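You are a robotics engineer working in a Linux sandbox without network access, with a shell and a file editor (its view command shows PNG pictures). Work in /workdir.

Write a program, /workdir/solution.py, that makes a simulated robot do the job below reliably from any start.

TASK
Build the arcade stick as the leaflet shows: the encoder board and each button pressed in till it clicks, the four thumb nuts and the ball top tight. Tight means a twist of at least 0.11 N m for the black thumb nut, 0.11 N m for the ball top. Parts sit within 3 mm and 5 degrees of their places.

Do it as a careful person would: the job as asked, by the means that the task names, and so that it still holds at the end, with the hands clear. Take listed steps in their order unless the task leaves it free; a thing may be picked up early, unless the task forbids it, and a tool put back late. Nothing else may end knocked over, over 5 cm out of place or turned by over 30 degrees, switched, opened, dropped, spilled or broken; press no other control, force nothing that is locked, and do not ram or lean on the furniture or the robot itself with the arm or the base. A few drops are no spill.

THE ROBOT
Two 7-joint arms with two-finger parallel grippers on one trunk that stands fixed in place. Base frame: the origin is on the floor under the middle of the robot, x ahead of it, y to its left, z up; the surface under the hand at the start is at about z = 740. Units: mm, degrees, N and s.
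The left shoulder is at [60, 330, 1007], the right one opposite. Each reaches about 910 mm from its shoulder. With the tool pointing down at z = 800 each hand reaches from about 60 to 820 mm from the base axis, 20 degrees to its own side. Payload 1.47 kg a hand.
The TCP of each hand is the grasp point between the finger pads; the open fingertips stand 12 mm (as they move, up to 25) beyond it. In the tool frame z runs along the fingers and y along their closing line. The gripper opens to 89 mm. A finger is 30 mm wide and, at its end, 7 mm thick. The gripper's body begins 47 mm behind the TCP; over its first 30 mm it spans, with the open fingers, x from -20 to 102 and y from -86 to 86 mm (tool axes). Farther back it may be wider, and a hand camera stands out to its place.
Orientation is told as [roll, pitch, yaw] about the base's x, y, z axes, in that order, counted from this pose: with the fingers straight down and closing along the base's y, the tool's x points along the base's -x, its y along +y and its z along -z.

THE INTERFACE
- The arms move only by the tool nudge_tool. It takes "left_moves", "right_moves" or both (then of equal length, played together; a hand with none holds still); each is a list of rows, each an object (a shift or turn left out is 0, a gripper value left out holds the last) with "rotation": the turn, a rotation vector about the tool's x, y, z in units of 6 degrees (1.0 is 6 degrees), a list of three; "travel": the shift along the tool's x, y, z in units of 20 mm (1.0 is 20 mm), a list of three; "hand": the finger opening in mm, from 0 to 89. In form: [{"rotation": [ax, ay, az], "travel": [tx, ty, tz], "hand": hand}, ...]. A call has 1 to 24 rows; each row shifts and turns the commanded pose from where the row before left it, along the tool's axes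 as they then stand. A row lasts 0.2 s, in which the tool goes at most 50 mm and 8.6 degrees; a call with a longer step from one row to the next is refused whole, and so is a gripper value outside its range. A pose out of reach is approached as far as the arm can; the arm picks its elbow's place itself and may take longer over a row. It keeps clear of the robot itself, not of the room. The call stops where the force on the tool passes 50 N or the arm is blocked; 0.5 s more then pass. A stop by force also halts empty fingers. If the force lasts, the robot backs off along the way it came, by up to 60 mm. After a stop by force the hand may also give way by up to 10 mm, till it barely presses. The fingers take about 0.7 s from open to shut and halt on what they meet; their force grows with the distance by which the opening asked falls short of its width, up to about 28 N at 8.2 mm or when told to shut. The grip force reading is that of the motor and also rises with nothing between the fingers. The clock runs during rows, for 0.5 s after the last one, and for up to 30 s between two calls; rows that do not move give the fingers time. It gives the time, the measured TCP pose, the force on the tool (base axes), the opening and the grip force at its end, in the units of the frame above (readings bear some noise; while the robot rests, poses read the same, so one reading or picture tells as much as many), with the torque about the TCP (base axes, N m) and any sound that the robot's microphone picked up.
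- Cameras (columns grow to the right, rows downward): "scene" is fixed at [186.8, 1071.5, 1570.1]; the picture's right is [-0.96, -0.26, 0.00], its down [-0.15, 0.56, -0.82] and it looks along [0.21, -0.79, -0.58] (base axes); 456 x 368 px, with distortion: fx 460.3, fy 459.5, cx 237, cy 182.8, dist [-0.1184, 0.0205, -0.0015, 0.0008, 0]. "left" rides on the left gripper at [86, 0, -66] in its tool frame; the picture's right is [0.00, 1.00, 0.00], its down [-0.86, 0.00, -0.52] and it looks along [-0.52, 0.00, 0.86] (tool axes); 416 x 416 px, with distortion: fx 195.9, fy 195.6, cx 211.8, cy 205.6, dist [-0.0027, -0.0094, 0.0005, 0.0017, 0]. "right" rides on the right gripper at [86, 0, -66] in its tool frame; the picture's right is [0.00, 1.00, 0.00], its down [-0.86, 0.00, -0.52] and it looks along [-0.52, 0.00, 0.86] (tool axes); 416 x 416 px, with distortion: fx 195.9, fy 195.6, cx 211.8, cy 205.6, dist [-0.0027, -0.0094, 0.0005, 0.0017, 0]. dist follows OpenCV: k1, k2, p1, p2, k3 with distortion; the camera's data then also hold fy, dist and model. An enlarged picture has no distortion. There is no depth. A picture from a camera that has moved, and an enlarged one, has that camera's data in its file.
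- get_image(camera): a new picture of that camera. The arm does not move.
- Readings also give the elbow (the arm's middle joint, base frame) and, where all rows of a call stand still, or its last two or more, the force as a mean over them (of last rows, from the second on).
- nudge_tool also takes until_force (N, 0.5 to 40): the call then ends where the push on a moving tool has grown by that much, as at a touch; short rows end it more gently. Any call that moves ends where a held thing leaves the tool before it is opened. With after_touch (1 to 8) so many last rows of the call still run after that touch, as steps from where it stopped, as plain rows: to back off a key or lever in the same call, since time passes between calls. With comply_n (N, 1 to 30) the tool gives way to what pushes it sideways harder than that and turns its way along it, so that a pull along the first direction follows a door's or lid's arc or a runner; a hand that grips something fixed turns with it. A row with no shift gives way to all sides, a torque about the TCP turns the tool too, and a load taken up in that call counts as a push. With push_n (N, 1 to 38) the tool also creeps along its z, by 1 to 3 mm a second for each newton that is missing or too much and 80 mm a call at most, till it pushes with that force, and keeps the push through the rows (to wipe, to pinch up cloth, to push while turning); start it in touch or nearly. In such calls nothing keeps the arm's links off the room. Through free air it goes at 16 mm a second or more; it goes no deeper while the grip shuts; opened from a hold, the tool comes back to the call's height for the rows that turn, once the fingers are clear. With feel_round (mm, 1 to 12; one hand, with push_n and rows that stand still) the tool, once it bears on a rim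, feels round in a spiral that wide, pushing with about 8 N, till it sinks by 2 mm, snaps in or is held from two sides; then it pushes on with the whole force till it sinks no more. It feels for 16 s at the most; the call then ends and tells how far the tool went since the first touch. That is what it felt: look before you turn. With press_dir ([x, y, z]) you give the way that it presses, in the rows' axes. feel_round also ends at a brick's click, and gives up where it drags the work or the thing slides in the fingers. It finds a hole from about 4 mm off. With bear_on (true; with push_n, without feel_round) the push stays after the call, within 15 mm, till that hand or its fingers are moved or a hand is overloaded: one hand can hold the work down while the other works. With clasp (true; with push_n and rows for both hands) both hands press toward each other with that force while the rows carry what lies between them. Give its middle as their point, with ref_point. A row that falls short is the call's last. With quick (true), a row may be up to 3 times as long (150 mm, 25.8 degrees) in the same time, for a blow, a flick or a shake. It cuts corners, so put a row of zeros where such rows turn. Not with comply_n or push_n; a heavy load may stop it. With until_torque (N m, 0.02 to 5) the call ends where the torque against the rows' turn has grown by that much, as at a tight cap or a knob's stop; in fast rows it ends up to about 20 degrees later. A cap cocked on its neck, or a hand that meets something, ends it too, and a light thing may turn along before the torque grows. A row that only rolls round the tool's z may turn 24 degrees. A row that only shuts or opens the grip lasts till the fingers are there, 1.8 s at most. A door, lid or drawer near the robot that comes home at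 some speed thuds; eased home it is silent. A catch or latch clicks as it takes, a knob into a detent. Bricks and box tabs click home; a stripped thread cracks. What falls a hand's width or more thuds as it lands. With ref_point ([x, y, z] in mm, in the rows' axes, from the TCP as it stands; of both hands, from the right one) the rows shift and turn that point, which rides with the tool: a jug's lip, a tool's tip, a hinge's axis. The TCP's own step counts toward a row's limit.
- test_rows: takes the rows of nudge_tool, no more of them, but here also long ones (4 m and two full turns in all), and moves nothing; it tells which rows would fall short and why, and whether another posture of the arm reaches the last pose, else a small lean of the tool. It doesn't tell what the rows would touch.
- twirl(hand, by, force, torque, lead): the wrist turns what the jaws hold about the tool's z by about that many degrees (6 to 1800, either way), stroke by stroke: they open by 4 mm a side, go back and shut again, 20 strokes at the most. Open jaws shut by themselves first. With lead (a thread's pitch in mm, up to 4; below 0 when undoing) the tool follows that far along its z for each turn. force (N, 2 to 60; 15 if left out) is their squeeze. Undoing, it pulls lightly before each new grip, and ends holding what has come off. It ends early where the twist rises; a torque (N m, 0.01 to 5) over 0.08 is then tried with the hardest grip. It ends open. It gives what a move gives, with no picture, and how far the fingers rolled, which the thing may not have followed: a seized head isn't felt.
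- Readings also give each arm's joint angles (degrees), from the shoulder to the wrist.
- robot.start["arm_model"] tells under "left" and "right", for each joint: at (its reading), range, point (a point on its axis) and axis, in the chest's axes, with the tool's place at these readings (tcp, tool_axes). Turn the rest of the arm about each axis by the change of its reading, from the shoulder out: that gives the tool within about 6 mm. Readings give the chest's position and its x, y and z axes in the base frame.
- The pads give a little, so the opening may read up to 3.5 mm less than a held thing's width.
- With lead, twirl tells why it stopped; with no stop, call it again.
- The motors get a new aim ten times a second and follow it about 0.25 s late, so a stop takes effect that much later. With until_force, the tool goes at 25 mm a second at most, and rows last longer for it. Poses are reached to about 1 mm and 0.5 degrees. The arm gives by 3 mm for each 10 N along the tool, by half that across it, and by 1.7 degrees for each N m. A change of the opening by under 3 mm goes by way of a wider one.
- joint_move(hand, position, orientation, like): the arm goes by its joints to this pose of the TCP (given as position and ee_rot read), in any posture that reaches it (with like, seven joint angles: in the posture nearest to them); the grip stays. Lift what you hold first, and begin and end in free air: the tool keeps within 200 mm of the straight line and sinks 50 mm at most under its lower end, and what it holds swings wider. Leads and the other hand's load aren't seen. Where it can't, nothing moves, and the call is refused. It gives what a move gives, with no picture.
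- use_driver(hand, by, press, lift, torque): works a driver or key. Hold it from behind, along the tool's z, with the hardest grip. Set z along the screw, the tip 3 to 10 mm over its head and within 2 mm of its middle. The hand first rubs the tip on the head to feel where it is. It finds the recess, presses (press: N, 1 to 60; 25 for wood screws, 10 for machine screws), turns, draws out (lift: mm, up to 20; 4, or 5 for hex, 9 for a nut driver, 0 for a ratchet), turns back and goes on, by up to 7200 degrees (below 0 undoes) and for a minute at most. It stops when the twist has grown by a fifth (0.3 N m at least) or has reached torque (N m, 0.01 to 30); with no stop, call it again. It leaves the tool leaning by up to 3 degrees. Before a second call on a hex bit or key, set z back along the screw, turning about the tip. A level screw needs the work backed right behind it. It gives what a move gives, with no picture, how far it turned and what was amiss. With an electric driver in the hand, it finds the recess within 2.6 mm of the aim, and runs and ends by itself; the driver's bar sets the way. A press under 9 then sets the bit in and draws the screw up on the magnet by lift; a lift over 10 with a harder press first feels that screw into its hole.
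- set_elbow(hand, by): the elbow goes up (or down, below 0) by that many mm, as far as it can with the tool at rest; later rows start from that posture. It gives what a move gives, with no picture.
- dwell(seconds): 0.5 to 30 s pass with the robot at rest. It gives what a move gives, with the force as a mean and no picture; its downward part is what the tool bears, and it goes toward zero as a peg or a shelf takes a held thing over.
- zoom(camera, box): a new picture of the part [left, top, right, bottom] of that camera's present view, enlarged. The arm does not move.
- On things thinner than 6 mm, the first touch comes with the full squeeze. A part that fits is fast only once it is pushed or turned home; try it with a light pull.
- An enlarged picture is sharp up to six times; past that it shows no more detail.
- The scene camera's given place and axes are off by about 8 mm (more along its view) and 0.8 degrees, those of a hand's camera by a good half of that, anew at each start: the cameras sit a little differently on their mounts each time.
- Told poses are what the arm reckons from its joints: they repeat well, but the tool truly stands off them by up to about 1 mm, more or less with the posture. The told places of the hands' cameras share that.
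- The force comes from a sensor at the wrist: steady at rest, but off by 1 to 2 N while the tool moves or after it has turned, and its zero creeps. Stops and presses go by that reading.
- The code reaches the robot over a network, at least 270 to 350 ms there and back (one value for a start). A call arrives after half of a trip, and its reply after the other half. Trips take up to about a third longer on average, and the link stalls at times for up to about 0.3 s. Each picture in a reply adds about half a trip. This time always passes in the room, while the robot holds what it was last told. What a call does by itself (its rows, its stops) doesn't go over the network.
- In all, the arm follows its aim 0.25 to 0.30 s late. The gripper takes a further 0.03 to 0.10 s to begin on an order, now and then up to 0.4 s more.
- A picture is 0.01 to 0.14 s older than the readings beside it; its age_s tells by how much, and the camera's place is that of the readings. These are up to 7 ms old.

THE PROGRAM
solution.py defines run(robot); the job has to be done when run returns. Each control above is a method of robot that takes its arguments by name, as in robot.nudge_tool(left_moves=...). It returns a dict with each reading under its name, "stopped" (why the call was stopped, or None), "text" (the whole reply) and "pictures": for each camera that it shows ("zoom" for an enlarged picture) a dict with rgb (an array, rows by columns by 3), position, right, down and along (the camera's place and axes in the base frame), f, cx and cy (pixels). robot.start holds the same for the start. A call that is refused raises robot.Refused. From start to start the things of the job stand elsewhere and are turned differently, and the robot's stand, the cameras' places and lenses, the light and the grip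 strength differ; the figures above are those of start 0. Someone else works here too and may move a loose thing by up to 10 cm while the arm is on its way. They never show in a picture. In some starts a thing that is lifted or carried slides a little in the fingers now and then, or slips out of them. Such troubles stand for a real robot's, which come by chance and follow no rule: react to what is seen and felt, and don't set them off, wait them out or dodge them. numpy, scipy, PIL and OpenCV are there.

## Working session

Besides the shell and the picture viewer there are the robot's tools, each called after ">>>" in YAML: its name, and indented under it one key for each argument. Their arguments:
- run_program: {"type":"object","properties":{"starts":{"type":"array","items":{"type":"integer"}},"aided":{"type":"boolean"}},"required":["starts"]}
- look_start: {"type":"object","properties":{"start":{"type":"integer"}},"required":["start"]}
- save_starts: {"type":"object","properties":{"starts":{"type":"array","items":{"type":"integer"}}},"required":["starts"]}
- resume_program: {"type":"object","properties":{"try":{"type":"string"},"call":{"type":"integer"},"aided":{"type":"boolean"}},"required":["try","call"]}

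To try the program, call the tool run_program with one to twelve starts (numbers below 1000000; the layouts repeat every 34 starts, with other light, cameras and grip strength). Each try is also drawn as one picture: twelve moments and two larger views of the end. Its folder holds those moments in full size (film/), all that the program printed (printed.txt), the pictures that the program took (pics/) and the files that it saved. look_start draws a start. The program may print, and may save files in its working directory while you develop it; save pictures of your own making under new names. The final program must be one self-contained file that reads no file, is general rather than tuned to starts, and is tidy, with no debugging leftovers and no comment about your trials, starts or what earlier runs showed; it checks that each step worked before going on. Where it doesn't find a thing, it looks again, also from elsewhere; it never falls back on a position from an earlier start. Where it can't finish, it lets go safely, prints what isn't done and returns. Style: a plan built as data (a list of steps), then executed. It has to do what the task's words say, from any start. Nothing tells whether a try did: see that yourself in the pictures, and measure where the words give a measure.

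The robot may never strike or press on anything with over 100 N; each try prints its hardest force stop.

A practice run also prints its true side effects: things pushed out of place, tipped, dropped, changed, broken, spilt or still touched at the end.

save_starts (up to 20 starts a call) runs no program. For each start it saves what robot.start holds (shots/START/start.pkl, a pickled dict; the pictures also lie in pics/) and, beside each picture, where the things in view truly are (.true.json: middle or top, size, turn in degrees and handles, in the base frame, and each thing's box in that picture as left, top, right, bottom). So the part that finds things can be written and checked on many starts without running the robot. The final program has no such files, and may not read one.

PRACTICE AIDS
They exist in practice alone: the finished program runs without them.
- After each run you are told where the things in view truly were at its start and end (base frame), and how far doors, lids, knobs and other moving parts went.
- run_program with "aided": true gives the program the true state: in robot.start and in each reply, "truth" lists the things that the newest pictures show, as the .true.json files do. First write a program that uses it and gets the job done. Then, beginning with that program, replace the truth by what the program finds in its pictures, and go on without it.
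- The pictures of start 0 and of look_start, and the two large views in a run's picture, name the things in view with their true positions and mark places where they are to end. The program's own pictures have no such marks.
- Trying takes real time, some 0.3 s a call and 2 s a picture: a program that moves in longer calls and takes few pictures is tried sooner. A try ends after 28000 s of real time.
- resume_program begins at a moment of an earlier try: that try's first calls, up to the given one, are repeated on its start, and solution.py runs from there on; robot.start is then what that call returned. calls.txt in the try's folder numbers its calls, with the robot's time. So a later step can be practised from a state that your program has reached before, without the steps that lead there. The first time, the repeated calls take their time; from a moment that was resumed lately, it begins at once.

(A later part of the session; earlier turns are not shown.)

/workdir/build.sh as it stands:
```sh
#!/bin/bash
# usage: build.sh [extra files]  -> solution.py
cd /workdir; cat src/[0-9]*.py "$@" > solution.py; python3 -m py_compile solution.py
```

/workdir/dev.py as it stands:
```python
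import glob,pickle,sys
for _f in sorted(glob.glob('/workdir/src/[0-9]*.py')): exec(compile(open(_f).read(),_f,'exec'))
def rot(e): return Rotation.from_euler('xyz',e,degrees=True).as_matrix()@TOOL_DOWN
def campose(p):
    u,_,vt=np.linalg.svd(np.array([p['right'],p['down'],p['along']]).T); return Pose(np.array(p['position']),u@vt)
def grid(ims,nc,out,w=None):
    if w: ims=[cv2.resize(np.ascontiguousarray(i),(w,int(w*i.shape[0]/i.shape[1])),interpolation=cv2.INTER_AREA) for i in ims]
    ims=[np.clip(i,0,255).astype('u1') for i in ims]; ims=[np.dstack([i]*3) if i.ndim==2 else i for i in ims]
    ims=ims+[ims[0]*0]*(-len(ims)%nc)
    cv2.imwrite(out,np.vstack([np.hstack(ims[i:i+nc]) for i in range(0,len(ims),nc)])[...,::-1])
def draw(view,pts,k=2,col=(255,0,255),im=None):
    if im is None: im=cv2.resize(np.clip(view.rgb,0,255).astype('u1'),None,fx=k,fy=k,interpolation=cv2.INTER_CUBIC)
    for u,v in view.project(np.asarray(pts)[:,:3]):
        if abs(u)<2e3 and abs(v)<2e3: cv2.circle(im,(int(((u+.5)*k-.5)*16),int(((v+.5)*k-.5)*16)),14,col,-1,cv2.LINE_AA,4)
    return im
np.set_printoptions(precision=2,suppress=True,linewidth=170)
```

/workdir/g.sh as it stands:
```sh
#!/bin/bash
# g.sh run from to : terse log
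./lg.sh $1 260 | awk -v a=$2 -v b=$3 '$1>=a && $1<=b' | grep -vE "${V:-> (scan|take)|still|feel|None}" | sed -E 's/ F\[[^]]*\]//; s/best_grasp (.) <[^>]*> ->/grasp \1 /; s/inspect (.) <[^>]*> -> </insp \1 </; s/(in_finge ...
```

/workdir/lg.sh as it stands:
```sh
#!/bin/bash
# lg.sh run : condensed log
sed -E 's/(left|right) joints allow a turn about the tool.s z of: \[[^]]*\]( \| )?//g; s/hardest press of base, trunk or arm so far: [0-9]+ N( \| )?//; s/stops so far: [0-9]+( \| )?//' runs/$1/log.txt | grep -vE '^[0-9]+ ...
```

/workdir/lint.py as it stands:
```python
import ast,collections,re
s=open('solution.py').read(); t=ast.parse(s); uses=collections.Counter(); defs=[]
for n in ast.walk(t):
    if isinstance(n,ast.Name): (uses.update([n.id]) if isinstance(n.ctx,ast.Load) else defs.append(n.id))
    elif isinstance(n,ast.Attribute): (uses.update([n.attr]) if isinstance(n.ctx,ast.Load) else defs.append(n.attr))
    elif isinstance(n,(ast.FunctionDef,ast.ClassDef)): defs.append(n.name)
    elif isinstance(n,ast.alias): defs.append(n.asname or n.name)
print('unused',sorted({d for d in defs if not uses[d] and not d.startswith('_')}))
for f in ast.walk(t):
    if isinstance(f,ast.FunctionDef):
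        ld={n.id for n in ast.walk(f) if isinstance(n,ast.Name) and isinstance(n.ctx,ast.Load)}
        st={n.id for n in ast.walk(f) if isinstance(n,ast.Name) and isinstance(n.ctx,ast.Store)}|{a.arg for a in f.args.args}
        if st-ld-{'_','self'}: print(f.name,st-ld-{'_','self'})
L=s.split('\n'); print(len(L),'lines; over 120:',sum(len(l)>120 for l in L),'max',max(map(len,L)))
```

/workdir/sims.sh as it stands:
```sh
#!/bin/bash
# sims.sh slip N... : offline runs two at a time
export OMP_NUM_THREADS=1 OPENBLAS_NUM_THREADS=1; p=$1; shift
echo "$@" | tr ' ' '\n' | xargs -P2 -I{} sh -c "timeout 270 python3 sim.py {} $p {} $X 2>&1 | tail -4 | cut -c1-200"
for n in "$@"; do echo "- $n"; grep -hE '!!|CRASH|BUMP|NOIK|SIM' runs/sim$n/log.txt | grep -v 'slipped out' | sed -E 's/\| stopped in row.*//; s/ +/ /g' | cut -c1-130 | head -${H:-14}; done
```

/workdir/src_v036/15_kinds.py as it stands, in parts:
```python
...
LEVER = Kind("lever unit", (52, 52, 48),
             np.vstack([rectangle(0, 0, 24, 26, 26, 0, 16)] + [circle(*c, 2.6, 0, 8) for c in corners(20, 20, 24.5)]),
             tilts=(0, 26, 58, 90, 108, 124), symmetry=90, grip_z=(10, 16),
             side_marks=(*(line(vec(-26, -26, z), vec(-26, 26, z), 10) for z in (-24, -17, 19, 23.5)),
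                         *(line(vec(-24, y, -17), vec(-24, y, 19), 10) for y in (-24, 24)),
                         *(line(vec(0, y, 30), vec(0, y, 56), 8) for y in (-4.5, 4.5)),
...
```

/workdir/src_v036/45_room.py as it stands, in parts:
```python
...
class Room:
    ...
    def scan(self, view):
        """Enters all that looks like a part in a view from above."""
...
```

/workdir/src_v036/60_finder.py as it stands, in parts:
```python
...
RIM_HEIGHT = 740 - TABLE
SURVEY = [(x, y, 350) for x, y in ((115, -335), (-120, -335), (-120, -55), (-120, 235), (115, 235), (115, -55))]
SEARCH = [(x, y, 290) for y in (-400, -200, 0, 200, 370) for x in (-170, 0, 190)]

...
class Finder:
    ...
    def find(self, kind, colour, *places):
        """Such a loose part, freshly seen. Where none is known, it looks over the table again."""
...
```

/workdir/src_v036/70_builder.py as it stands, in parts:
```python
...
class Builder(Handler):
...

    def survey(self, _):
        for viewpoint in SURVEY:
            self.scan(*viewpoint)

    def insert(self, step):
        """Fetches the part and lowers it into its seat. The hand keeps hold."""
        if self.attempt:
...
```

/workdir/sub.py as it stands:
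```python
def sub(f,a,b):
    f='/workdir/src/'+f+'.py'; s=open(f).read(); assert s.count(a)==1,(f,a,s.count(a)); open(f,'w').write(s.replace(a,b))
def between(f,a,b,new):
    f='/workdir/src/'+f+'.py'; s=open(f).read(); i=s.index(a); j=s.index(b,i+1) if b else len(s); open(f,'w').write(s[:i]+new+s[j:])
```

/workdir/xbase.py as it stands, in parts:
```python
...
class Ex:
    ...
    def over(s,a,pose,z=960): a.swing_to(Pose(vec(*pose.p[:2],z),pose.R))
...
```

```bash
cd /workdir && export OMP_NUM_THREADS=1 OPENBLAS_NUM_THREADS=1; sed -n '105,260p' src/50_grasp.py; W=150 V='> (take)|None|feel' ./g.sh 036_start48 130 150 | head -20;  W=150 V='> (take)|None|feel' ./g.sh 036_start66 292 312 | head -20; python3 vw.py 4 380 036_start38:135,136,138,139,197,198,200,201,234,235,268,269
```

```text
                best = grasp
    return best


def hook(side, roll, along, yaw):
    """The tool's pose in the panel's frame, and its opening, with a long edge caught between its slanted fingers."""
    opening = (3.7 + 7 * np.cos(np.radians(roll))) / np.sin(np.radians(roll))
    axes = turn(Y * side * roll) @ down(yaw)
    lower_pad = vec(0, np.sign(axes[0, 1]) * side * opening / 2, fingertip(opening) - 7)
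    return Pose(vec(side * CASE_HALF[0], along, -1.5) - axes @ lower_pad, axes), opening


class Clasp:
    """Both hands on the panel's long edges, each gap mm outside its edge."""
    OPEN, SHUT = 5.0, -4.5
    BALANCE = 4.5       # where the panel's weight acts, along its y

    def __init__(self, arms, panel, route, blocks):
        """Chooses how to hook on so that the hands keep clear, share the weight and can follow the route."""
        def cost(pair):
            first, second = ((grasp.pose.p[1] - self.BALANCE) / 8 for grasp in pair)
            return pair[0].cost + pair[1].cost + (first + second) ** 2 / 2 + abs(first - second)

        self.arms, self.panel, self.gap = arms, panel, self.OPEN
        pairs = list(itertools.product(*(self.ways_to_hook(arm, route, blocks) for arm in arms)))
        if not pairs:
            raise Trouble("the panel's way is out of reach")
        self.hooks = dict(zip(arms, min(pairs, key=cost)))

    def ways_to_hook(self, arm, route, blocks):
        side = np.sign(self.panel.R[1, 0] + 0.5 * self.panel.R[0, 0]) * arm.side
        for shift, roll, yaw in itertools.product(range(-64, 65, 8), (22, 26, 18, 30), (90, 270)):
            pose, opening = hook(side, roll, self.BALANCE + shift, yaw)
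            if arm.effort(*(place @ pose for place in route)) < np.inf:
                gap = clearance(blocks, self.panel @ (pose + X * side * self.OPEN), opening)
                yield Grasp(pose, 0, abs(roll - 22) / 4 + max(0, 3.5 - gap) ** 2 + 15 * (gap < 0), opening, gap)

    def tool(self, arm, panel=None, gap=None):
        pose = self.hooks[arm].pose
        return (panel or self.panel) @ (pose + X * np.sign(pose.p[0]) * (self.gap if gap is None else gap))

    def move(self, panel, gap, step, **options):
        """Takes both hands along with the panel's pose; tells whether nothing stopped them."""
        path = between(self.panel, panel, step, 2.5, int(abs(gap - self.gap)))
        states, first = list(zip(path, np.linspace(self.gap, gap, len(path) + 1)[1:])), self.arms[0]
        while part := states[:24]:
            ways = {arm: [self.tool(arm, *state) for state in part] for arm in self.arms}
            rows = {f"{arm.name}_moves": rows_of([arm.aim] + way) for arm, way in ways.items()}
            reply = first.call("nudge_tool", **rows, **options)
            for arm, way in ways.items():
                arm.note(reply)
                arm.keep_aim(way[-1])
            if first.stopped:
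                self.panel, self.gap = part[first.nearest(ways[first])]
                self.panel += Z * np.mean([arm.pose.p[2] - self.tool(arm).p[2] for arm in self.arms])
                return False
            (self.panel, self.gap), states = part[-1], states[24:]
        return True

    def go(self, panel, gap, step):
        """A move that nothing should stop. If the panel rattles in the fingers, it goes on when it is seen there."""
        for _ in range(8):
            if self.move(panel, gap, step):
                return
            if not self.arms[0].jolted:
                break
            if gap == self.gap == self.SHUT:
                self.held_panel()
        raise Trouble(f"the hands were stopped with the panel: {self.arms[0].stopped}")

    @property
    def span(self):
        return norm(self.arms[0].pose.p - self.arms[1].pose.p)

    def carry(self, *stations):
        """A long move in legs, each of which makes good what the hands have drifted aside and apart."""
        span = self.span
        for station in stations:
            for leg in between(self.panel, station, 64, 20):
                for arm in self.arms:
                    drift = (arm.pose.p - self.tool(arm).p) @ self.panel.R
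                    drift[0] = np.sign(self.hooks[arm].pose.p[0]) * np.clip(self.span - span, 0, 1)
                    arm.aim += self.panel.R @ drift
                self.go(leg, self.SHUT, 8)
                if self.span < span - 3:
                    self.held_panel()

    def lower(self, panel, step, force):
        for _ in range(8):
            if self.move(panel, self.SHUT, step, until_force=force) or not self.arms[0].jolted:
                return

    def held_panel(self):
        """The panel's pose as it is seen between the hands."""
        seen = self.sight(self.panel)
        if seen.score < 0.22 or abs(seen.pose.p[2] - self.panel.p[2]) > 6:
            raise Missing("the panel is not between the hands", self.panel.p)
        return seen.pose

    def sight(self, panel):
        """The panel as both cameras see it near that pose."""
        views = [arm.look(panel(Y * 50 * np.sign(self.hooks[arm].pose.R[1, 0])), 220) for arm in self.arms]
        return refine(views, Thing(PANEL, panel), FREE, (6, 3, 1.6, 0.9))
131 363s sight [408.8 395.6 774.7]y90.1t0 -> < button [408.3 395.4 774.6] t0 0.71> 
136 376s move [408.8 395.6 774.7]y90.1t0 -4.50 1 -> True 
137 378s move [408.8 395.6 784.7]y90.1t0 -4.50 2 -> True 
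139 378s sight [408.8 395.6 784.7]y90.1t0 -> < button [408.9 396.4 783.6] t1 0.58> 
140 381s nudge_tool stopped in row 3 (right hand): the held thing left the tool
140 381s move [408.8 395.6 827.3]y90.1t0 -4.50 8 -> False 
142 381s sight [408.8 395.6 792.1]y90.1t0 -> < button [409.6 393.9 790.7] t2 0.12> 
143 384s move [408.8 395.6 774.7]y90.1t0 -4.50 4 -> False 
144 387s move [408.8 395.6 786.5]y90.1t0 7.00 1 -> True 
149 399s !! button panel at (0, 0): the panel is not between the hands
149 399s > recover 

293 1329s sight [407.9 394.8 774.3]y89.9t0 -> < button [408.1 394.4 773.9] t0 0.50> 
298 1342s move [407.9 394.8 774.3]y89.9t0 -4.50 1 -> True 
299 1344s move [407.9 394.8 784.3]y89.9t0 -4.50 2 -> True 
301 1344s sight [407.9 394.8 784.3]y89.9t0 -> < button [408.2 395.1 783.1] t0 0.50> 
302 1346s nudge_tool stopped in row 3 (right hand): the held thing left the tool
302 1346s move [407.9 394.8 826.9]y89.9t0 -4.50 8 -> False 
304 1346s sight [407.9 394.8 794.2]y89.9t0 -> < button [408. 393.7 792.5] t2 0.11> 
305 1349s move [407.9 394.8 774.3]y89.9t0 -4.50 4 -> False 
306 1352s move [407.9 394.8 786.3]y89.9t0 7.00 1 -> True 
311 1364s !! button panel at (0, 0): the panel is not between the hands
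311 1364s > recover 
```

View /workdir/my/m.png

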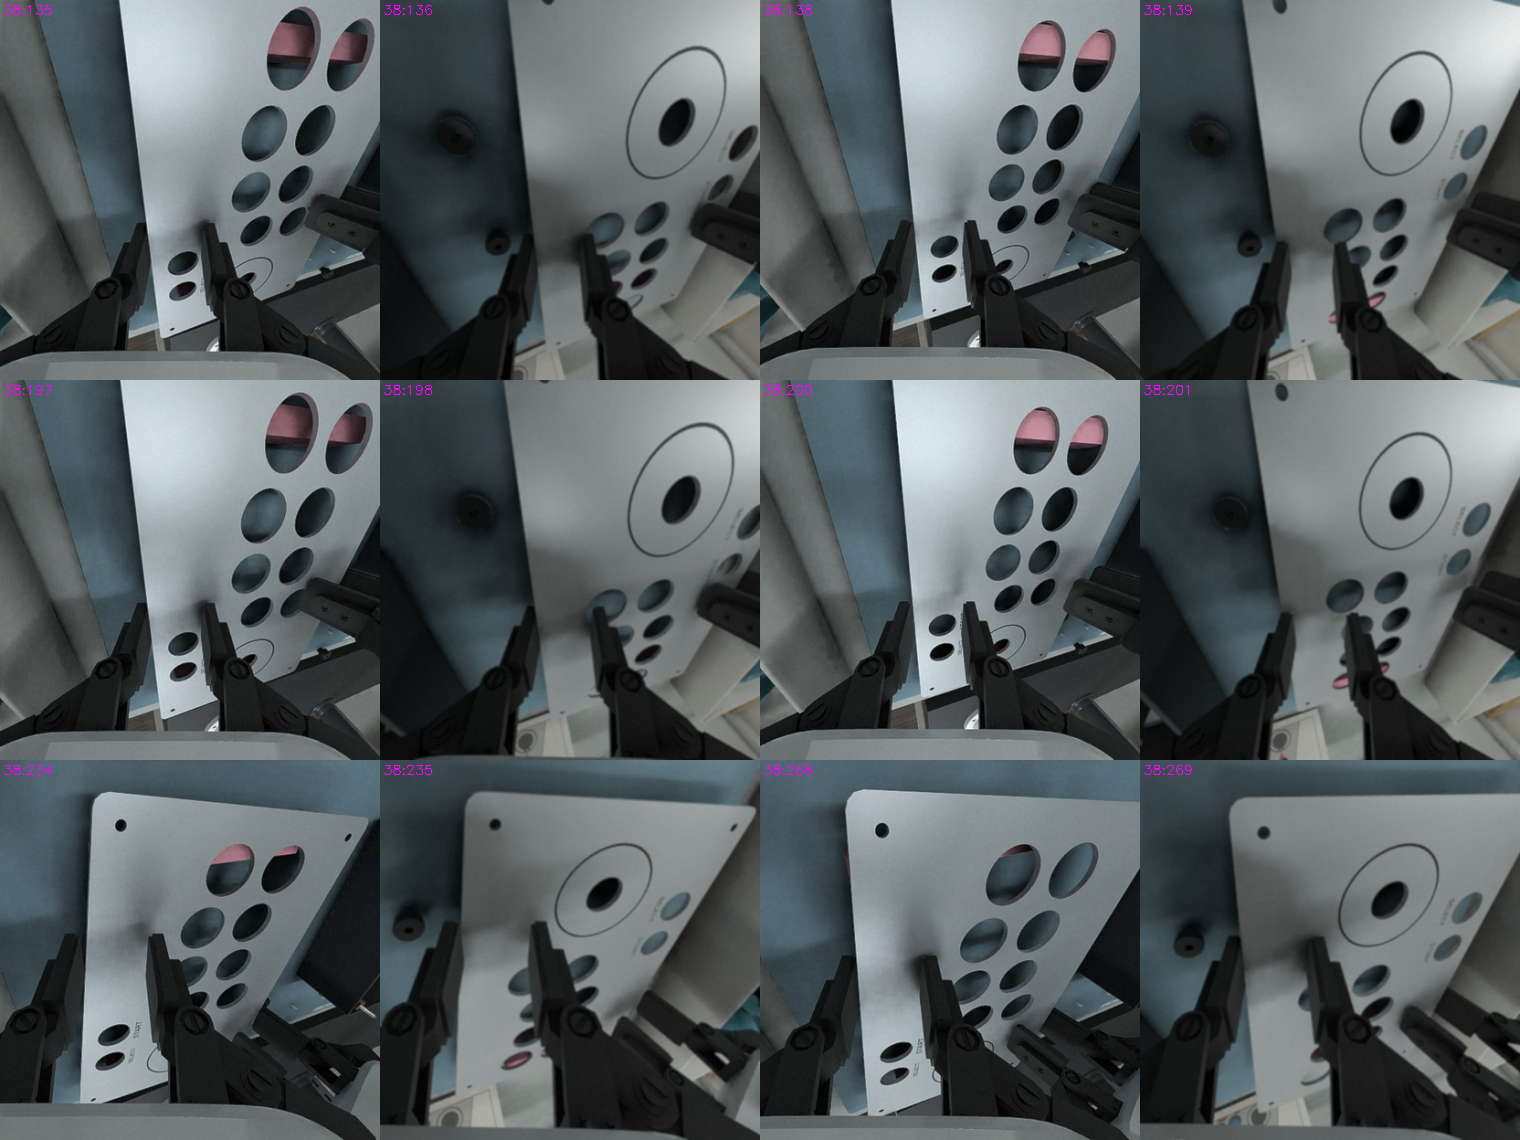

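```bash
cd /workdir && export OMP_NUM_THREADS=1 OPENBLAS_NUM_THREADS=1; cat > e.py <<'E'
from sub import *
sub('70_builder','''    def survey(self, _):
        for viewpoint in SURVEY:
            self.scan(*viewpoint)
''','''    def survey(self, _):
        """Looks over the table and makes sure of the lever, which is too tall for a low carry to pass over."""
        for viewpoint in SURVEY:
            self.scan(*viewpoint)
        self.find(LEVER, "")
''')
sub('60_finder','''SURVEY = [(x, y, 350) for x, y in ((115, -335), (-120, -335), (-120, -55), (-120, 235), (115, 235), (115, -55))]
''','''SURVEY = [(x, y, 350) for x, y in ((115, -335), (-120, -335), (-120, -55), (-120, 235), (115, 235), (115, -55),
                                   (20, -195))]
''')
E
python3 e.py && ./build.sh && python3 lint.py && ./sims.sh 0 32 17; W=170 ./g.sh sim32 36 80 | head -30
```

```text
unused ['run']
2280 lines; over 120: 0 max 120
32 87s sim 838s unseated: ['button panel', 'shaft sleeve', 'dust washer', 'thumb nut', 'thumb nut', 'thumb nut', 'large button', 'large button', 'large button', 'large button', 'large button', 'large 
17 107s sim 1973s unseated: []
- 32
191 324s !! fit the button panel at (0, 0): the panel does not lie flat on the case
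226 397s !! fit the button panel at (0, 0): the panel does not lie flat on the case
261 470s !! fit the button panel at (0, 0): the panel does not lie flat on the case
296 542s !! fit the button panel at (0, 0): the panel does not lie flat on the case
331 615s !! fit the button panel at (0, 0): the panel does not lie flat on the case
366 688s !! fit the button panel at (0, 0): the panel does not lie flat on the case
401 760s !! fit the button panel at (0, 0): the panel does not lie flat on the case
436 833s !! fit the button panel at (0, 0): the panel does not lie flat on the case
439 838s !! not done: fit the button panel at (0, 0); fit the thumb nut at (-73, 118); fit the thumb nut at (73, -118); fit the th
- 17
879 1973s !! the arcade stick is built
37 57s probe R [350. 75.1 806.4] 8 8 -> -0.44 
37 57s calibrate R -> [433. 105. 806.]y-0.0t0 
59 89s insp L <black lever [501. -84.9 775. ] t0 0.76> TRUE[unit [0. 0.1 0. ] t0] 
59 89s ===== encoder board at (0, -42) cpu 52
64 96s insp R < encoder [543. -169. 759.1] t0 0.78> TRUE[board [0. 0. -0.4] t0] 
64 96s grasp R G([543.1 -168.9 786.9]y-173.0t0 c4.0 gap1.7 o55) 
71 109s > carry R [433. 63. 816.5]y-90.0t0
75 117s in_fingers v75 < encoder [432.9 63. 788.7] t0 0.88> TRUE[board [-0. 0. -0.4] t0] 
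80 126s nudge_tool heard: snap 
```

```bash
cd /workdir && cat src/00_head.py src/05_kit.py src/40_arm.py
```

```text
"""Builds the arcade stick kit with the two-armed robot."""
import contextlib
import copy
import itertools
import re
from dataclasses import dataclass, field, replace
from functools import cache, cached_property

import cv2
import numpy as np
from scipy.ndimage import maximum_filter1d
from scipy.optimize import least_squares
from scipy.spatial.transform import Rotation

# ---------------------------------------------------------------- the kit (mm)
# The case's frame lies in the middle of its rim, with y toward the lever's end.

CASE_HALF = (85.0, 130.0)
FLOOR, MAT, TABLE, DECK = -51.0, -55.0, -66.0, 3.0     # levels in the case's frame; the deck is the fitted panel
SHAFT = (-4, 78)
STUDS = ((-73, 118), (73, -118), (-73, -118), (73, 118))
LARGE_HOLES = {"blue": ((-39, 14), (0, 14)), "red": ((-25, -23), (14, -23)),
               "yellow": ((-25, -60), (14, -60)), "green": ((-31, -97), (8, -97))}
SMALL_HOLES = ((62, 62), (62, 28))
BUTTON_DEPTH = 17.4     # how far a button sinks into its hole before it is pressed

# The kit's work mat and what stands on it and round it, in the frame of the case as it is set out.
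MAT_EXTENT = ((-196, 146), (-410, 410))
TABLE_EXTENT = ((-242, 320), (-520, 440))
LEAFLET_FOOT, LEAFLET_SPAN = 215, (-200, 300)
TRAY_EDGE, BASKET_EDGE = -468, 435
CORNER = (-705, -682)       # where the shelves behind the robot meet the wall on its right
STANDS = ([((-149, -145), (y - 2, y + 2), MAT + 8) for y in (149, 101, 53, 5)]
          + [((-151, -143), (-52, -44), MAT + 12), ((-112, -106), (-348, -342), MAT + 12),
             ((89, 118), (-359, -302), MAT + 12), ((-159, -135), (-122, -98), MAT + 12),
             ((71, 87), (222, 358), MAT + 22), ((-137, -121), (222, 358), MAT + 22)])


# ---------------------------------------------------------------- arms

JOINT_LOW = vec(-170, -63, -170, 28, -160, -85, -171)
JOINT_HIGH = vec(170, 110, 170, 177.5, 160, 170, 171)


class Trouble(Exception):
    """Something did not go as it should; the step may be tried again."""


class NoWay(Trouble):
    """The arm cannot go there; nothing has moved."""


class Lost(Trouble):
    """A part is nowhere on the table."""


class Missing(Trouble):
    """A part has gone astray near a place; the step must begin anew."""

    def __init__(self, text, place):
        super().__init__(text)
        self.place = place


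def fingertip(opening):
    """How far the fingertips stand beyond the TCP: they swing on their links."""
    return np.sqrt(54.7 ** 2 - (opening / 2 - 9.5) ** 2) - 29.5


def rows_of(path):
    changes = [a.inv @ b for a, b in zip(path, path[1:])]
    return [{"travel": (change.p / 20).tolist(), "rotation": (turn_of(change.R) / 6).tolist()} for change in changes]


class Chain:
    """An arm's kinematics, with the elbow kept in an upright plane."""

    def __init__(self, model, chest):
        self.at, self.points, self.axes = vec(*model["at"]), chest(model["point"]), unit(model["axis"] @ chest.R.T)
        self.tool = chest @ Pose(vec(*model["tcp"]), vec(*model["tool_axes"]).T)
        self.shoulder = self.points[0]
        self.corner = vec(-np.inf, -np.inf)

    def forward(self, joints):
        link, points, axes = Pose(np.zeros(3)), [], []
        for point, axis, change in zip(self.points, self.axes, joints - self.at):
            points.append(link(point))
            axes.append(link.R @ axis)
            link = link @ Pose(np.zeros(3)).turned(turn(axis * change), point)
        return link @ self.tool, np.array(points), np.array(axes)

    def wrist_roll(self, joints):
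        """How far the last joint has turned the tool about its z."""
        return joints[6] * np.sign(self.axes[6] @ self.tool.axis)

    def wall_gap(self, points):
        """What the elbow and the wrist among the joints' points leave free to the room's corner."""
        return (points[3:5, :2] - self.corner).min() - 100

    def within_reach(self, pose):
        own, other = pose(Z * -247) - [self.shoulder, self.shoulder * [1, -1, 1]]
        return norm(own) < 718 and norm(own[:2]) > 200 and norm(other[:2]) > 162

    def solve(self, pose):
        """Joint angles that reach the pose with room to spare, or None."""
        if not self.within_reach(pose):
            return None
        bearing, sense, free = heading(pose(Z * -247) - self.shoulder), np.sign(self.axes[0, 2]), [0, 1, 3, 4, 5, 6]
        joints = vec(sense * bearing, 10, 0, 120, 0, 50, sense * (180 - (pose.yaw - bearing) % 360))
        for _ in range(25):
            tool, points, axes = self.forward(joints)
            miss = np.r_[(pose.p - tool.p) / 300, cv2.Rodrigues(pose.R @ tool.R.T)[0].ravel()]
            if np.abs(miss).max() < 1e-3:
                joints[6] = wrap(joints[6])
                fits = (joints > JOINT_LOW).all() and (joints < JOINT_HIGH).all() and self.wall_gap(points) > 0
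                return joints if fits else None
            jacobian = np.vstack([np.cross(axes, tool.p - points).T / 300, axes.T])[:, free]
            step = np.degrees(np.linalg.solve(jacobian.T @ jacobian + 1e-3 * np.eye(6), jacobian.T @ miss))
            joints[free] += step * min(1, 25 / np.abs(step).max())
        return None


class Arm:
    """One arm with its gripper and camera."""

    def __init__(self, robot, name):
        start = robot.start
        self.robot, self.name = robot, name
        self.chain = Chain(start["arm_model"][name], Pose(vec(*start["chest position"]), vec(*start["chest axes"]).T))
        self.side = np.sign(self.chain.shoulder[1])
        self.skew = Pose(np.zeros(3))       # where this arm takes the case to be, in the frame that both agree on
        self.mount = np.zeros(7)
        self.camera_bias = np.zeros(6)
        self.held, self.clicked, self.parked = None, False, False
        self.empty_under = 0.0              # the opening that shows that the held thing is gone
        self.note(start)
        self.aim = self.pose

    def note(self, reply):
        def reading(key):
            return np.array(reply[f"{self.name}_{key}"], float)
        attitude = Rotation.from_euler("xyz", reading("ee_rot"), degrees=True).as_matrix()
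        self.pose = Pose(reading("position"), attitude @ TOOL_DOWN)
        self.opening, self.joints = float(reading("gripper_width")), reading("joint angles")
        self.stopped, self.text = reply["stopped"], reply["text"]
        self.jolted = "left the tool" in (self.stopped or "")
        self.clicked |= bool(re.search("heard:.*(snap|click)", self.text))

    def call(self, control, aim=None, **arguments):
        try:
            reply = getattr(self.robot, control)(**arguments)
        except self.robot.Refused as refusal:
            raise NoWay(f"{control} was refused: {refusal}") from None
        self.note(reply)
        self.keep_aim(aim or self.pose)
        if self.held and self.opening < self.empty_under:
            lost, self.held = self.held, None
            raise Missing(f"the {lost.kind.name} has slipped out of the fingers", self.pose.p)
        return reply

    def keep_aim(self, aim):
        """Follows the commanded pose, from which the next rows count."""
        self.parked, reset = False, "now the measured one" in self.text
        self.aim = Pose(self.pose.p if self.stopped or norm(aim.p - self.pose.p) > 12 else aim.p,
                        self.pose.R if reset or aim.turn_to(self.pose) > 1.5 else aim.R)

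    def play(self, rows, aim=None, **options):
        self.call("nudge_tool", aim, **{f"{self.name}_moves": rows}, **options)

    def move(self, *poses, step=45.0, opening=None, **options):
        """Goes through the poses on straight lines; tells whether nothing stopped it."""
        grip = {} if opening is None else {"hand": float(opening)}
        for _ in range(40):
            path = [self.aim]
            for pose in poses:
                path += between(path[-1], pose, step, 8.0)
            part = path[:25]
            self.play([row | grip for row in rows_of(part)], part[-1], **options)
            if self.stopped and not self.jolted:
                break
            poses = path[self.nearest(part):] if self.jolted else path[25:]
            if not poses:
                return True
        return False

    def nearest(self, poses):
        return np.argmin([norm(pose.p - self.pose.p) + pose.turn_to(self.pose) for pose in poses])

    def swing_to(self, pose):
        """Goes by the joints, through free air; with a load in short stages, so that it is never fast."""
        joints = self.chain.solve(pose)
        if joints is None:
            raise NoWay("a pose is out of reach")
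        stages = int(np.abs(joints - self.joints).max() / 18) if self.held else 0
        for stage in np.linspace(self.joints, joints, stages + 2)[1:-1]:
            with contextlib.suppress(NoWay):
                self.set_joints(self.chain.forward(stage)[0], stage)
        self.set_joints(pose, joints)

    def set_joints(self, pose, joints):
        for _ in range(3):
            self.call("joint_move", pose, hand=self.name, position=pose.p.tolist(),
                      orientation=roll_pitch_yaw(pose.R @ TOOL_DOWN), like=joints.tolist())
            if not self.jolted:
                break
        if self.stopped:
            raise Trouble(f"the {self.name} arm was stopped: {self.stopped}")

    def roll(self, by):
        count = int(abs(by) / 22) + 1
        self.play([{"rotation": [0, 0, float(by / count / 6)]}] * count, self.aim @ Pose(np.zeros(3), turn(Z * by)))

    def go(self, *poses, **options):
        """A move that nothing should stop."""
        if len(poses) == 1 and norm(poses[0].p - self.aim.p) < 0.2 and poses[0].turn_to(self.aim) < 0.2:
            return
        if not self.move(*poses, **options):
            raise Trouble(f"the {self.name} arm was stopped: {self.stopped}")

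    def home_in(self, *poses, **options):
        """Goes to each pose in turn, making good what it was off before."""
        for pose in poses:
            self.aim = Pose(self.pose.p, self.aim.R)
            self.go(pose, **options)

    def feel(self, pose, step=1.0, force=2.0):
        """Goes toward the pose till it is held up twice at one place; tells how far it fell short."""
        way, short = unit(pose.p - self.aim.p), np.inf
        for _ in range(8):
            arrived = self.move(pose, step=step, until_force=force)
            before, short = short, (pose.p - self.pose.p) @ way
            if arrived or short < 0.7 or before - short < 0.7:
                break
        return short

    def grip(self, opening):
        self.play([{"hand": float(np.clip(opening, 0, 89))}], self.aim)

    def take(self, thing, width, lightly=False):
        """Shuts the fingers on the thing."""
        self.grip(width - 5 if lightly else 0)
        self.empty_under = width - 3.4 if lightly else 4
        if not -4 < self.opening - width < 3:
            raise Missing(f"the fingers did not close on the {thing.kind.name}", thing.pose.p)
        hold = self.pose.inv @ thing.pose
        if thing.kind is SLEEVE and hold.axis[2] > 0.7:     # it is the same either way up
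            hold = hold.varied(FREE[3] * 180)
        self.held = replace(thing, pose=hold + -Y * hold.p[1])

    def release(self, by=6.0):
        self.held = None
        self.grip(self.opening + by)

    def halfway(self, end):
        """A station on the joints' way to the pose, at which the tool has not sunk."""
        joints = self.chain.solve(end)
        middle = end if joints is None else self.chain.forward((self.joints + joints) / 2)[0]
        return middle + Z * max(0, (self.pose.p + end.p)[2] / 2 - middle.p[2])

    def effort(self, *poses):
        """How far the joints must go to the first of the poses; infinite if they cannot go through them all."""
        way = []
        for pose in poses:
            joints = self.chain.solve(pose)
            if joints is None or (way and np.abs(joints - way[-1]).max() > 100):
                return np.inf
            way.append(joints)
        return np.abs(way[0] - self.joints).max() + 3 * max(0, abs(way[-1][6]) - 100)

    def look(self, point=None, width=0.0):
        """A picture that many mm wide round the point, or of all that the fingers leave free."""
        lens = self.robot.start["pictures"][self.name]
        side = lens["rgb"].shape[1]
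        middle, half = vec(side / 2, 0), side * (width or 0.28)
        if point is not None:
            local = (self.pose @ CAMERA.varied(self.mount[:6])).inv(point)
            half = np.clip(width / 2 * lens["f"] / local[2], side / 13, side / 2)
            middle = local[:2] / local[2] * lens["f"] + [lens["cx"], lens["cy"]]
        half = int(half)
        u, v = (int(value) for value in np.clip(middle, half, side - half))
        picture = self.robot.zoom(camera=self.name, box=[u - half, v - half, u + half, v + half])["pictures"]["zoom"]
        axes = Rotation.from_matrix(np.column_stack([picture["right"], picture["down"], picture["along"]]))
        tool = Pose(vec(*picture["position"]), axes.as_matrix()) @ CAMERA.inv
        return View(picture, tool.varied(-self.camera_bias), self.mount)
```

```bash
cd /workdir && W=190 V='> take' ./g.sh sim32 86 230 | head -90; grep -n 'panel' sim.py | head -30
```

```text
87 134s insp R < encoder [433. 63.1 766.5] t0 0.75> TRUE[board [-0. 0.1 -0.2] t0] 
91 136s ===== lever unit at (-4, 78) cpu 57
96 145s insp L <black lever [500.9 -85. 775. ] t0 0.95> TRUE[unit [-0.1 0. 0. ] t0] 
96 145s grasp L G([500.9 -85. 807.7]y160.0t0 c0.1 gap14.7 o63) 
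98 150s feel L [500.9 -85. 837.7]y160.0t0 -> -0.00 at [-0. 0. -0.]
99 150s still (v99) [0.2 -0. 0. ] 0.92
101 155s feel L [500.9 -85. 807.7]y160.0t0 -> 0.01 at [0. 0. 0.]
102 156s take L <black lever [500.9 -85. 775. ] t0 1.00> 52 -> None o=52.0
103 158s > carry L [429. 183. 843.7]y180.0t0
107 165s in_fingers v107 <black lever [429.2 183. 810.9] t0 0.97> TRUE[unit [0. 0. -0.1] t0] 
108 168s feel L [429. 183. 833.7]y180.0t0 -> 0.00 at [-0. -0. 0.]
111 174s feel L [429. 183. 809.7]y180.0t0 -> 3.00 at [-0. -0. 3.]
118 182s insp L <gray lever [429.1 183. 780. ] t0 0.92> TRUE[unit [-0.1 0. 0. ] t0] 
122 185s ===== button panel at (0, 0) cpu 63
126 192s insp L <blue button [408. 395. 774.4] t0 0.97> TRUE[panel [0. 0. -0.1] t0] 
132 204s feel L [403.5 474.6 824.8]y180.0t18 -> -0.00 at [-0. -0. -0.]
134 208s feel R [403.5 310.9 824.8]y0.0t22 -> -0.00 at [-0. 0. -0.]
136 208s sight [408. 395. 774.4]y90.0t0 -> < button [407.9 395. 774.2] t0 0.80> TRUE[panel [-0.1 -0. -0.3] t0] 
138 214s feel L [403.5 474.6 794.8]y180.0t18 -> -0.00 at [-0. 0. -0.]
140 218s feel R [403.5 310.9 794.8]y0.0t22 -> 0.01 at [-0. 0. 0.]
141 221s move [408. 395. 774.4]y90.0t0 -4.50 1 -> True 
142 223s move [408. 395. 784.4]y90.0t0 -4.50 2 -> True 
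144 223s sight [408. 395. 784.4]y90.0t0 -> < button [407.9 391.8 784.1] t0 0.80> TRUE[panel [-0.1 -0.1 -0.4] t0] 
145 226s move [408. 395. 826.9]y90.0t0 -4.50 8 -> True 
146 228s move [408. 395. 869.5]y90.0t0 -4.50 8 -> True 
147 230s move [413. 337. 869.5]y72.0t0 -4.50 8 -> True 
148 233s move [418. 279. 869.5]y54.0t0 -4.50 8 -> True 
149 235s move [423. 221. 869.5]y36.0t0 -4.50 8 -> True 
150 238s move [428. 163. 869.5]y18.0t0 -4.50 8 -> True 
151 240s move [433. 105. 869.5]y-0.0t0 -4.50 8 -> True 
153 240s sight [433. 105. 869.5]y-0.0t0 -> < button [429.8 105.1 869.3] t0 0.79> TRUE[panel [-0.1 0.1 -0.4] t0] 
154 243s move [436.2 104.9 869.5]y-0.0t0 -4.50 2 -> True 
155 245s move [436.2 104.9 829.7]y-0.0t0 -4.50 5 -> True 
157 245s sight [436.2 104.9 829.7]y-0.0t0 -> < button [433. 105. 829.5] t0 0.79> TRUE[panel [-0. 0.1 -0.4] t0] 
158 247s move [436.2 104.9 829.7]y-0.0t0 -4.50 2 -> True 
159 249s move [436.2 104.9 821.7]y-0.0t0 -4.50 2 -> True 
160 252s move [436.2 104.9 813.2]y-0.0t0 -4.50 0.70 -> False 
161 253s nudge_tool stopped in row 2: the held thing left the tool 
161 253s move [436.2 104.9 815. ]y-0.0t0 7.00 1 -> False 
162 256s move [436.2 104.9 815. ]y-0.0t0 7.00 1 -> True 
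171 274s feel L [383. 200. 829.4]y90.0t0 -> 0.00 at [-0. -0. 0.]
171 274s probe L [383. 200. 809.] 13 -> -4.00 
175 284s feel L [483. 5. 829.4]y90.0t0 -> 0.00 at [-0. 0. 0.]
175 284s probe L [483. 5. 809.] 13 -> -4.00 
179 294s feel L [383. 200. 829.4]y90.0t0 -> 0.00 at [-0. -0. 0.]
179 294s probe L [383. 200. 809.] 13 -> -4.00 
183 304s feel L [483. 5. 829.4]y90.0t0 -> 0.00 at [-0. 0. 0.]
183 304s probe L [483. 5. 809.] 13 -> -4.00 
187 314s feel L [383. 200. 829.4]y90.0t0 -> 0.00 at [-0. -0. 0.]
187 314s probe L [383. 200. 809.] 13 -> -4.00 
191 324s feel L [483. 5. 829.4]y90.0t0 -> 0.00 at [-0. 0. 0.]
191 324s probe L [483. 5. 809.] 13 -> -4.00 
191 324s !! button panel at (0, 0): the panel does not lie flat on the case
191 324s > recover 
196 330s > scan 0.00 0.00 290.00
202 336s insp L <blue button [435.2 104.9 807.3] t0 0.97> TRUE[panel [0. -0. -0.2] t0] 
206 347s feel L [383. 200. 829.4]y90.0t0 -> 0.00 at [-0. -0. 0.]
206 347s probe L [383. 200. 809.] 13 -> -4.00 
210 357s feel L [483. 5. 829.4]y90.0t0 -> 0.00 at [-0. 0. 0.]
210 357s probe L [483. 5. 809.] 13 -> -4.00 
214 367s feel L [383. 200. 829.4]y90.0t0 -> 0.00 at [-0. -0. 0.]
214 367s probe L [383. 200. 809.] 13 -> -4.00 
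218 377s feel L [483. 5. 829.4]y90.0t0 -> 0.00 at [-0. 0. 0.]
218 377s probe L [483. 5. 809.] 13 -> -4.00 
222 387s feel L [383. 200. 829.4]y90.0t0 -> 0.00 at [-0. -0. 0.]
222 387s probe L [383. 200. 809.] 13 -> -4.00 
226 397s feel L [483. 5. 829.4]y90.0t0 -> 0.00 at [-0. 0. 0.]
226 397s probe L [483. 5. 809.] 13 -> -4.00 
226 397s !! button panel at (0, 0): the panel does not lie flat on the case
226 397s > recover 

4:KS={'lever unit':LEVER,'button panel':PANEL,'shaft sleeve':SLEEVE,'dust washer':WASHER,'encoder board':BOARD,'black thumb nut':NUT,'large button':LARGE}
12:        s.case=Pose([vec(*t['centre'][:2],806)+[25,-290,0] for t in T if 'panel' in t['name']][0]); s.room=Room(s.case,list(s.A.values()))
```

```bash
cd /workdir && export OMP_NUM_THREADS=1 OPENBLAS_NUM_THREADS=1; grep -n 'PANEL' sim.py | cut -c1-330; cat src_v036/[0-9]*.py > solution.py; H=2 ./sims.sh 0 32 0; ./build.sh
```

```text
4:KS={'lever unit':LEVER,'button panel':PANEL,'shaft sleeve':SLEEVE,'dust washer':WASHER,'encoder board':BOARD,'black thumb nut':NUT,'large button':LARGE}
16:            k=KS[t['name']]; R=turn(Z*(t['yaw']+(90 if k in(BOARD,PANEL) else 0)))@turn(Y*t['tilt']*(k is not BOARD))
17:            s.T.append(Thing(k,Pose(vec(*t['centre'])+Z*(k is PANEL)*.5,R),cols.pop() if k is LARGE else 'black',1.))
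25:            if t.kind is not PANEL: s.drop(t)
36:        if t.kind not in(BALL,BOARD,PANEL) and (t.kind.profile or t.lies): a=angle(t.pose.axis,Z); t.pose=Pose(t.pose.p,turn(Z*heading(t.pose.axis))@turn(Y*min(t.kind.tilts,key=lambda x:abs(x-a))))
38:        if t.kind is PANEL and s.seat(t): s.room.fitted[1]=t
60:            if t.kind is not PANEL and w<wd<a.opening and abs(c[1])<5 and h[:,0].min()<15 and h[:,0].max()>-15 and h[:,2].min()<fingertip(wd) and c[2]>-40:
64:        if a.obj and a.obj.kind is not PANEL:
72:        if a.obj: return s.support(a.obj)-a.obj.pose.p[2]+7*(a.obj.kind is PANEL and bool(s.seat(a.obj,6)))
82:        s.P0=[t for t in s.T if t.kind is PANEL][0].pose
101:                L,R=s.A.values(); P=[t for t in s.T if t.kind is PANEL][0]; w=norm(L.pose(Z*fingertip(L.opening))-R.pose(Z*fingertip(R.opening)))
133:            elif k is PANEL: ps=box(p,85,130,-1.5,1.5,(205,205,205))+[disc(p,*h,1.5,rad,(20,45,90)) for h,rad in [(SHAFT,11.7)]+[(h,15) for h in sum(LARGE_HOLES.values(),())]+[(h,12) for h in SMALL_HOLES]]
32 82s sim 838s unseated: ['button panel', 'shaft sleeve', 'dust washer', 'thumb nut', 'thumb nut', 'thumb nut', 'large button', 'large button', 'large button', 'large button', 'large button', 'large 
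0 110s sim 1856s unseated: []
- 32
191 324s !! fit the button panel at (0, 0): the panel does not lie flat on the case
226 397s !! fit the button panel at (0, 0): the panel does not lie flat on the case
- 0
818 1856s !! the arcade stick is built
```

```bash
cd /workdir && cat dev.py | head -20; sed -n 28,40p sim.py | cut -c1-260; sed -n 99,108p sim.py | cut -c1-300
```

```text
import glob,pickle,sys
for _f in sorted(glob.glob('/workdir/src/[0-9]*.py')): exec(compile(open(_f).read(),_f,'exec'))
def rot(e): return Rotation.from_euler('xyz',e,degrees=True).as_matrix()@TOOL_DOWN
def campose(p):
    u,_,vt=np.linalg.svd(np.array([p['right'],p['down'],p['along']]).T); return Pose(np.array(p['position']),u@vt)
def grid(ims,nc,out,w=None):
    if w: ims=[cv2.resize(np.ascontiguousarray(i),(w,int(w*i.shape[0]/i.shape[1])),interpolation=cv2.INTER_AREA) for i in ims]
    ims=[np.clip(i,0,255).astype('u1') for i in ims]; ims=[np.dstack([i]*3) if i.ndim==2 else i for i in ims]
    ims=ims+[ims[0]*0]*(-len(ims)%nc)
    cv2.imwrite(out,np.vstack([np.hstack(ims[i:i+nc]) for i in range(0,len(ims),nc)])[...,::-1])
def draw(view,pts,k=2,col=(255,0,255),im=None):
    if im is None: im=cv2.resize(np.clip(view.rgb,0,255).astype('u1'),None,fx=k,fy=k,interpolation=cv2.INTER_CUBIC)
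    for u,v in view.project(np.asarray(pts)[:,:3]):
        if abs(u)<2e3 and abs(v)<2e3: cv2.circle(im,(int(((u+.5)*k-.5)*16),int(((v+.5)*k-.5)*16)),14,col,-1,cv2.LINE_AA,4)
    return im
np.set_printoptions(precision=2,suppress=True,linewidth=170)
            if st.kind is t.kind and norm((s.case(st.seat.p)-t.pose(Z*-17*(t.kind is BALL)))[:2])<tol and t.pose.axis[2]>.98: return st
    def support(s,t):
        st=s.seat(t)
        if st: return s.case(st.seat.p)[2]+{NUT:4.5-t.state*.7/360,BALL:6-t.state/360,LARGE:1.3*(not t.state),SMALL:1.3*(not t.state)}.get(t.kind,0)
        st=s.seat(t,6)
        if st: return s.case(st.seat.p)[2]+st.fit.entry
        return max([0]+[b.top for b in s.room.grounds+[s.room.box(*x) for x in STANDS] if b.aside(t.pose.p)<0])+t.pose.p[2]-t.foot[2]
    def drop(s,t):
        if t.kind not in(BALL,BOARD,PANEL) and (t.kind.profile or t.lies): a=angle(t.pose.axis,Z); t.pose=Pose(t.pose.p,turn(Z*heading(t.pose.axis))@turn(Y*min(t.kind.tilts,key=lambda x:abs(x-a))))
        t.pose=Pose(vec(*t.pose.p[:2],s.support(t)),t.pose.R)
        if t.kind is PANEL and s.seat(t): s.room.fitted[1]=t
    def set(s,a,pose,j=None):
        a.pose=pose; j=a.chain.solve(pose) if j is None else j
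                    s.msg.append('BUMP')
            if left_moves and right_moves:
                L,R=s.A.values(); P=[t for t in s.T if t.kind is PANEL][0]; w=norm(L.pose(Z*fingertip(L.opening))-R.pose(Z*fingertip(R.opening)))
                if i==0 and not L.obj: s.w0=w
                if not L.obj and w<s.w0-9: L.obj,L.hold,s.w1=P,L.pose.inv@P.pose,w
                elif L.obj and w>s.w1+1: L.obj=None; P.pose=s.P0; s.drop(P)
                elif L.obj and w<s.w0+.1 and i and s.rng.random()<.03: s.set(L,L.pose); s.set(R,R.pose); return s.reply(1,f'stopped in row {i+1}: the held thing left the tool')
        return s.reply(.2*n+.5)
    def twirl(s,hand,by,force,lead,torque=None):
        json.dumps([by,torque]); s.msg=[]; a=s.A[hand]; s.grip(a,0); t=a.obj; top=2200 if t and s.seat(t) else 1e9
```

```bash
cd /workdir && export OMP_NUM_THREADS=1 OPENBLAS_NUM_THREADS=1; sed -i 's/L.obj=None; P.pose=s.P0; s.drop(P)/L.obj=None; P.pose=s.case+Z*1.5 if s.seat(P,5) else s.P0; s.drop(P)/' sim.py; H=4 ./sims.sh 0 32 33; ./build.sh; python3 lint.py
```

```text
33 102s sim 2481s unseated: []
32 116s sim 1118s unseated: ['shaft sleeve', 'dust washer', 'large button', 'large button', 'large button', 'large button', 'large button', 'large button', 'large button', 'large button', 'small butto
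- 32
503 1114s !! fit the thumb nut at (73, 118): no thumb nut is to be found
505 1118s !! not done: fit the thumb nut at (73, 118); fit the blue large button at (-39, 14); fit the blue large button at (0, 14
- 33
923 2154s !! fit the ball top at (-4, 78): the ball top is not on its thread
940 2177s !! fit the ball top at (-4, 78): the fingers did not close on the ball top
1062 2481s !! the arcade stick is built
unused ['run']
2280 lines; over 120: 0 max 120
```

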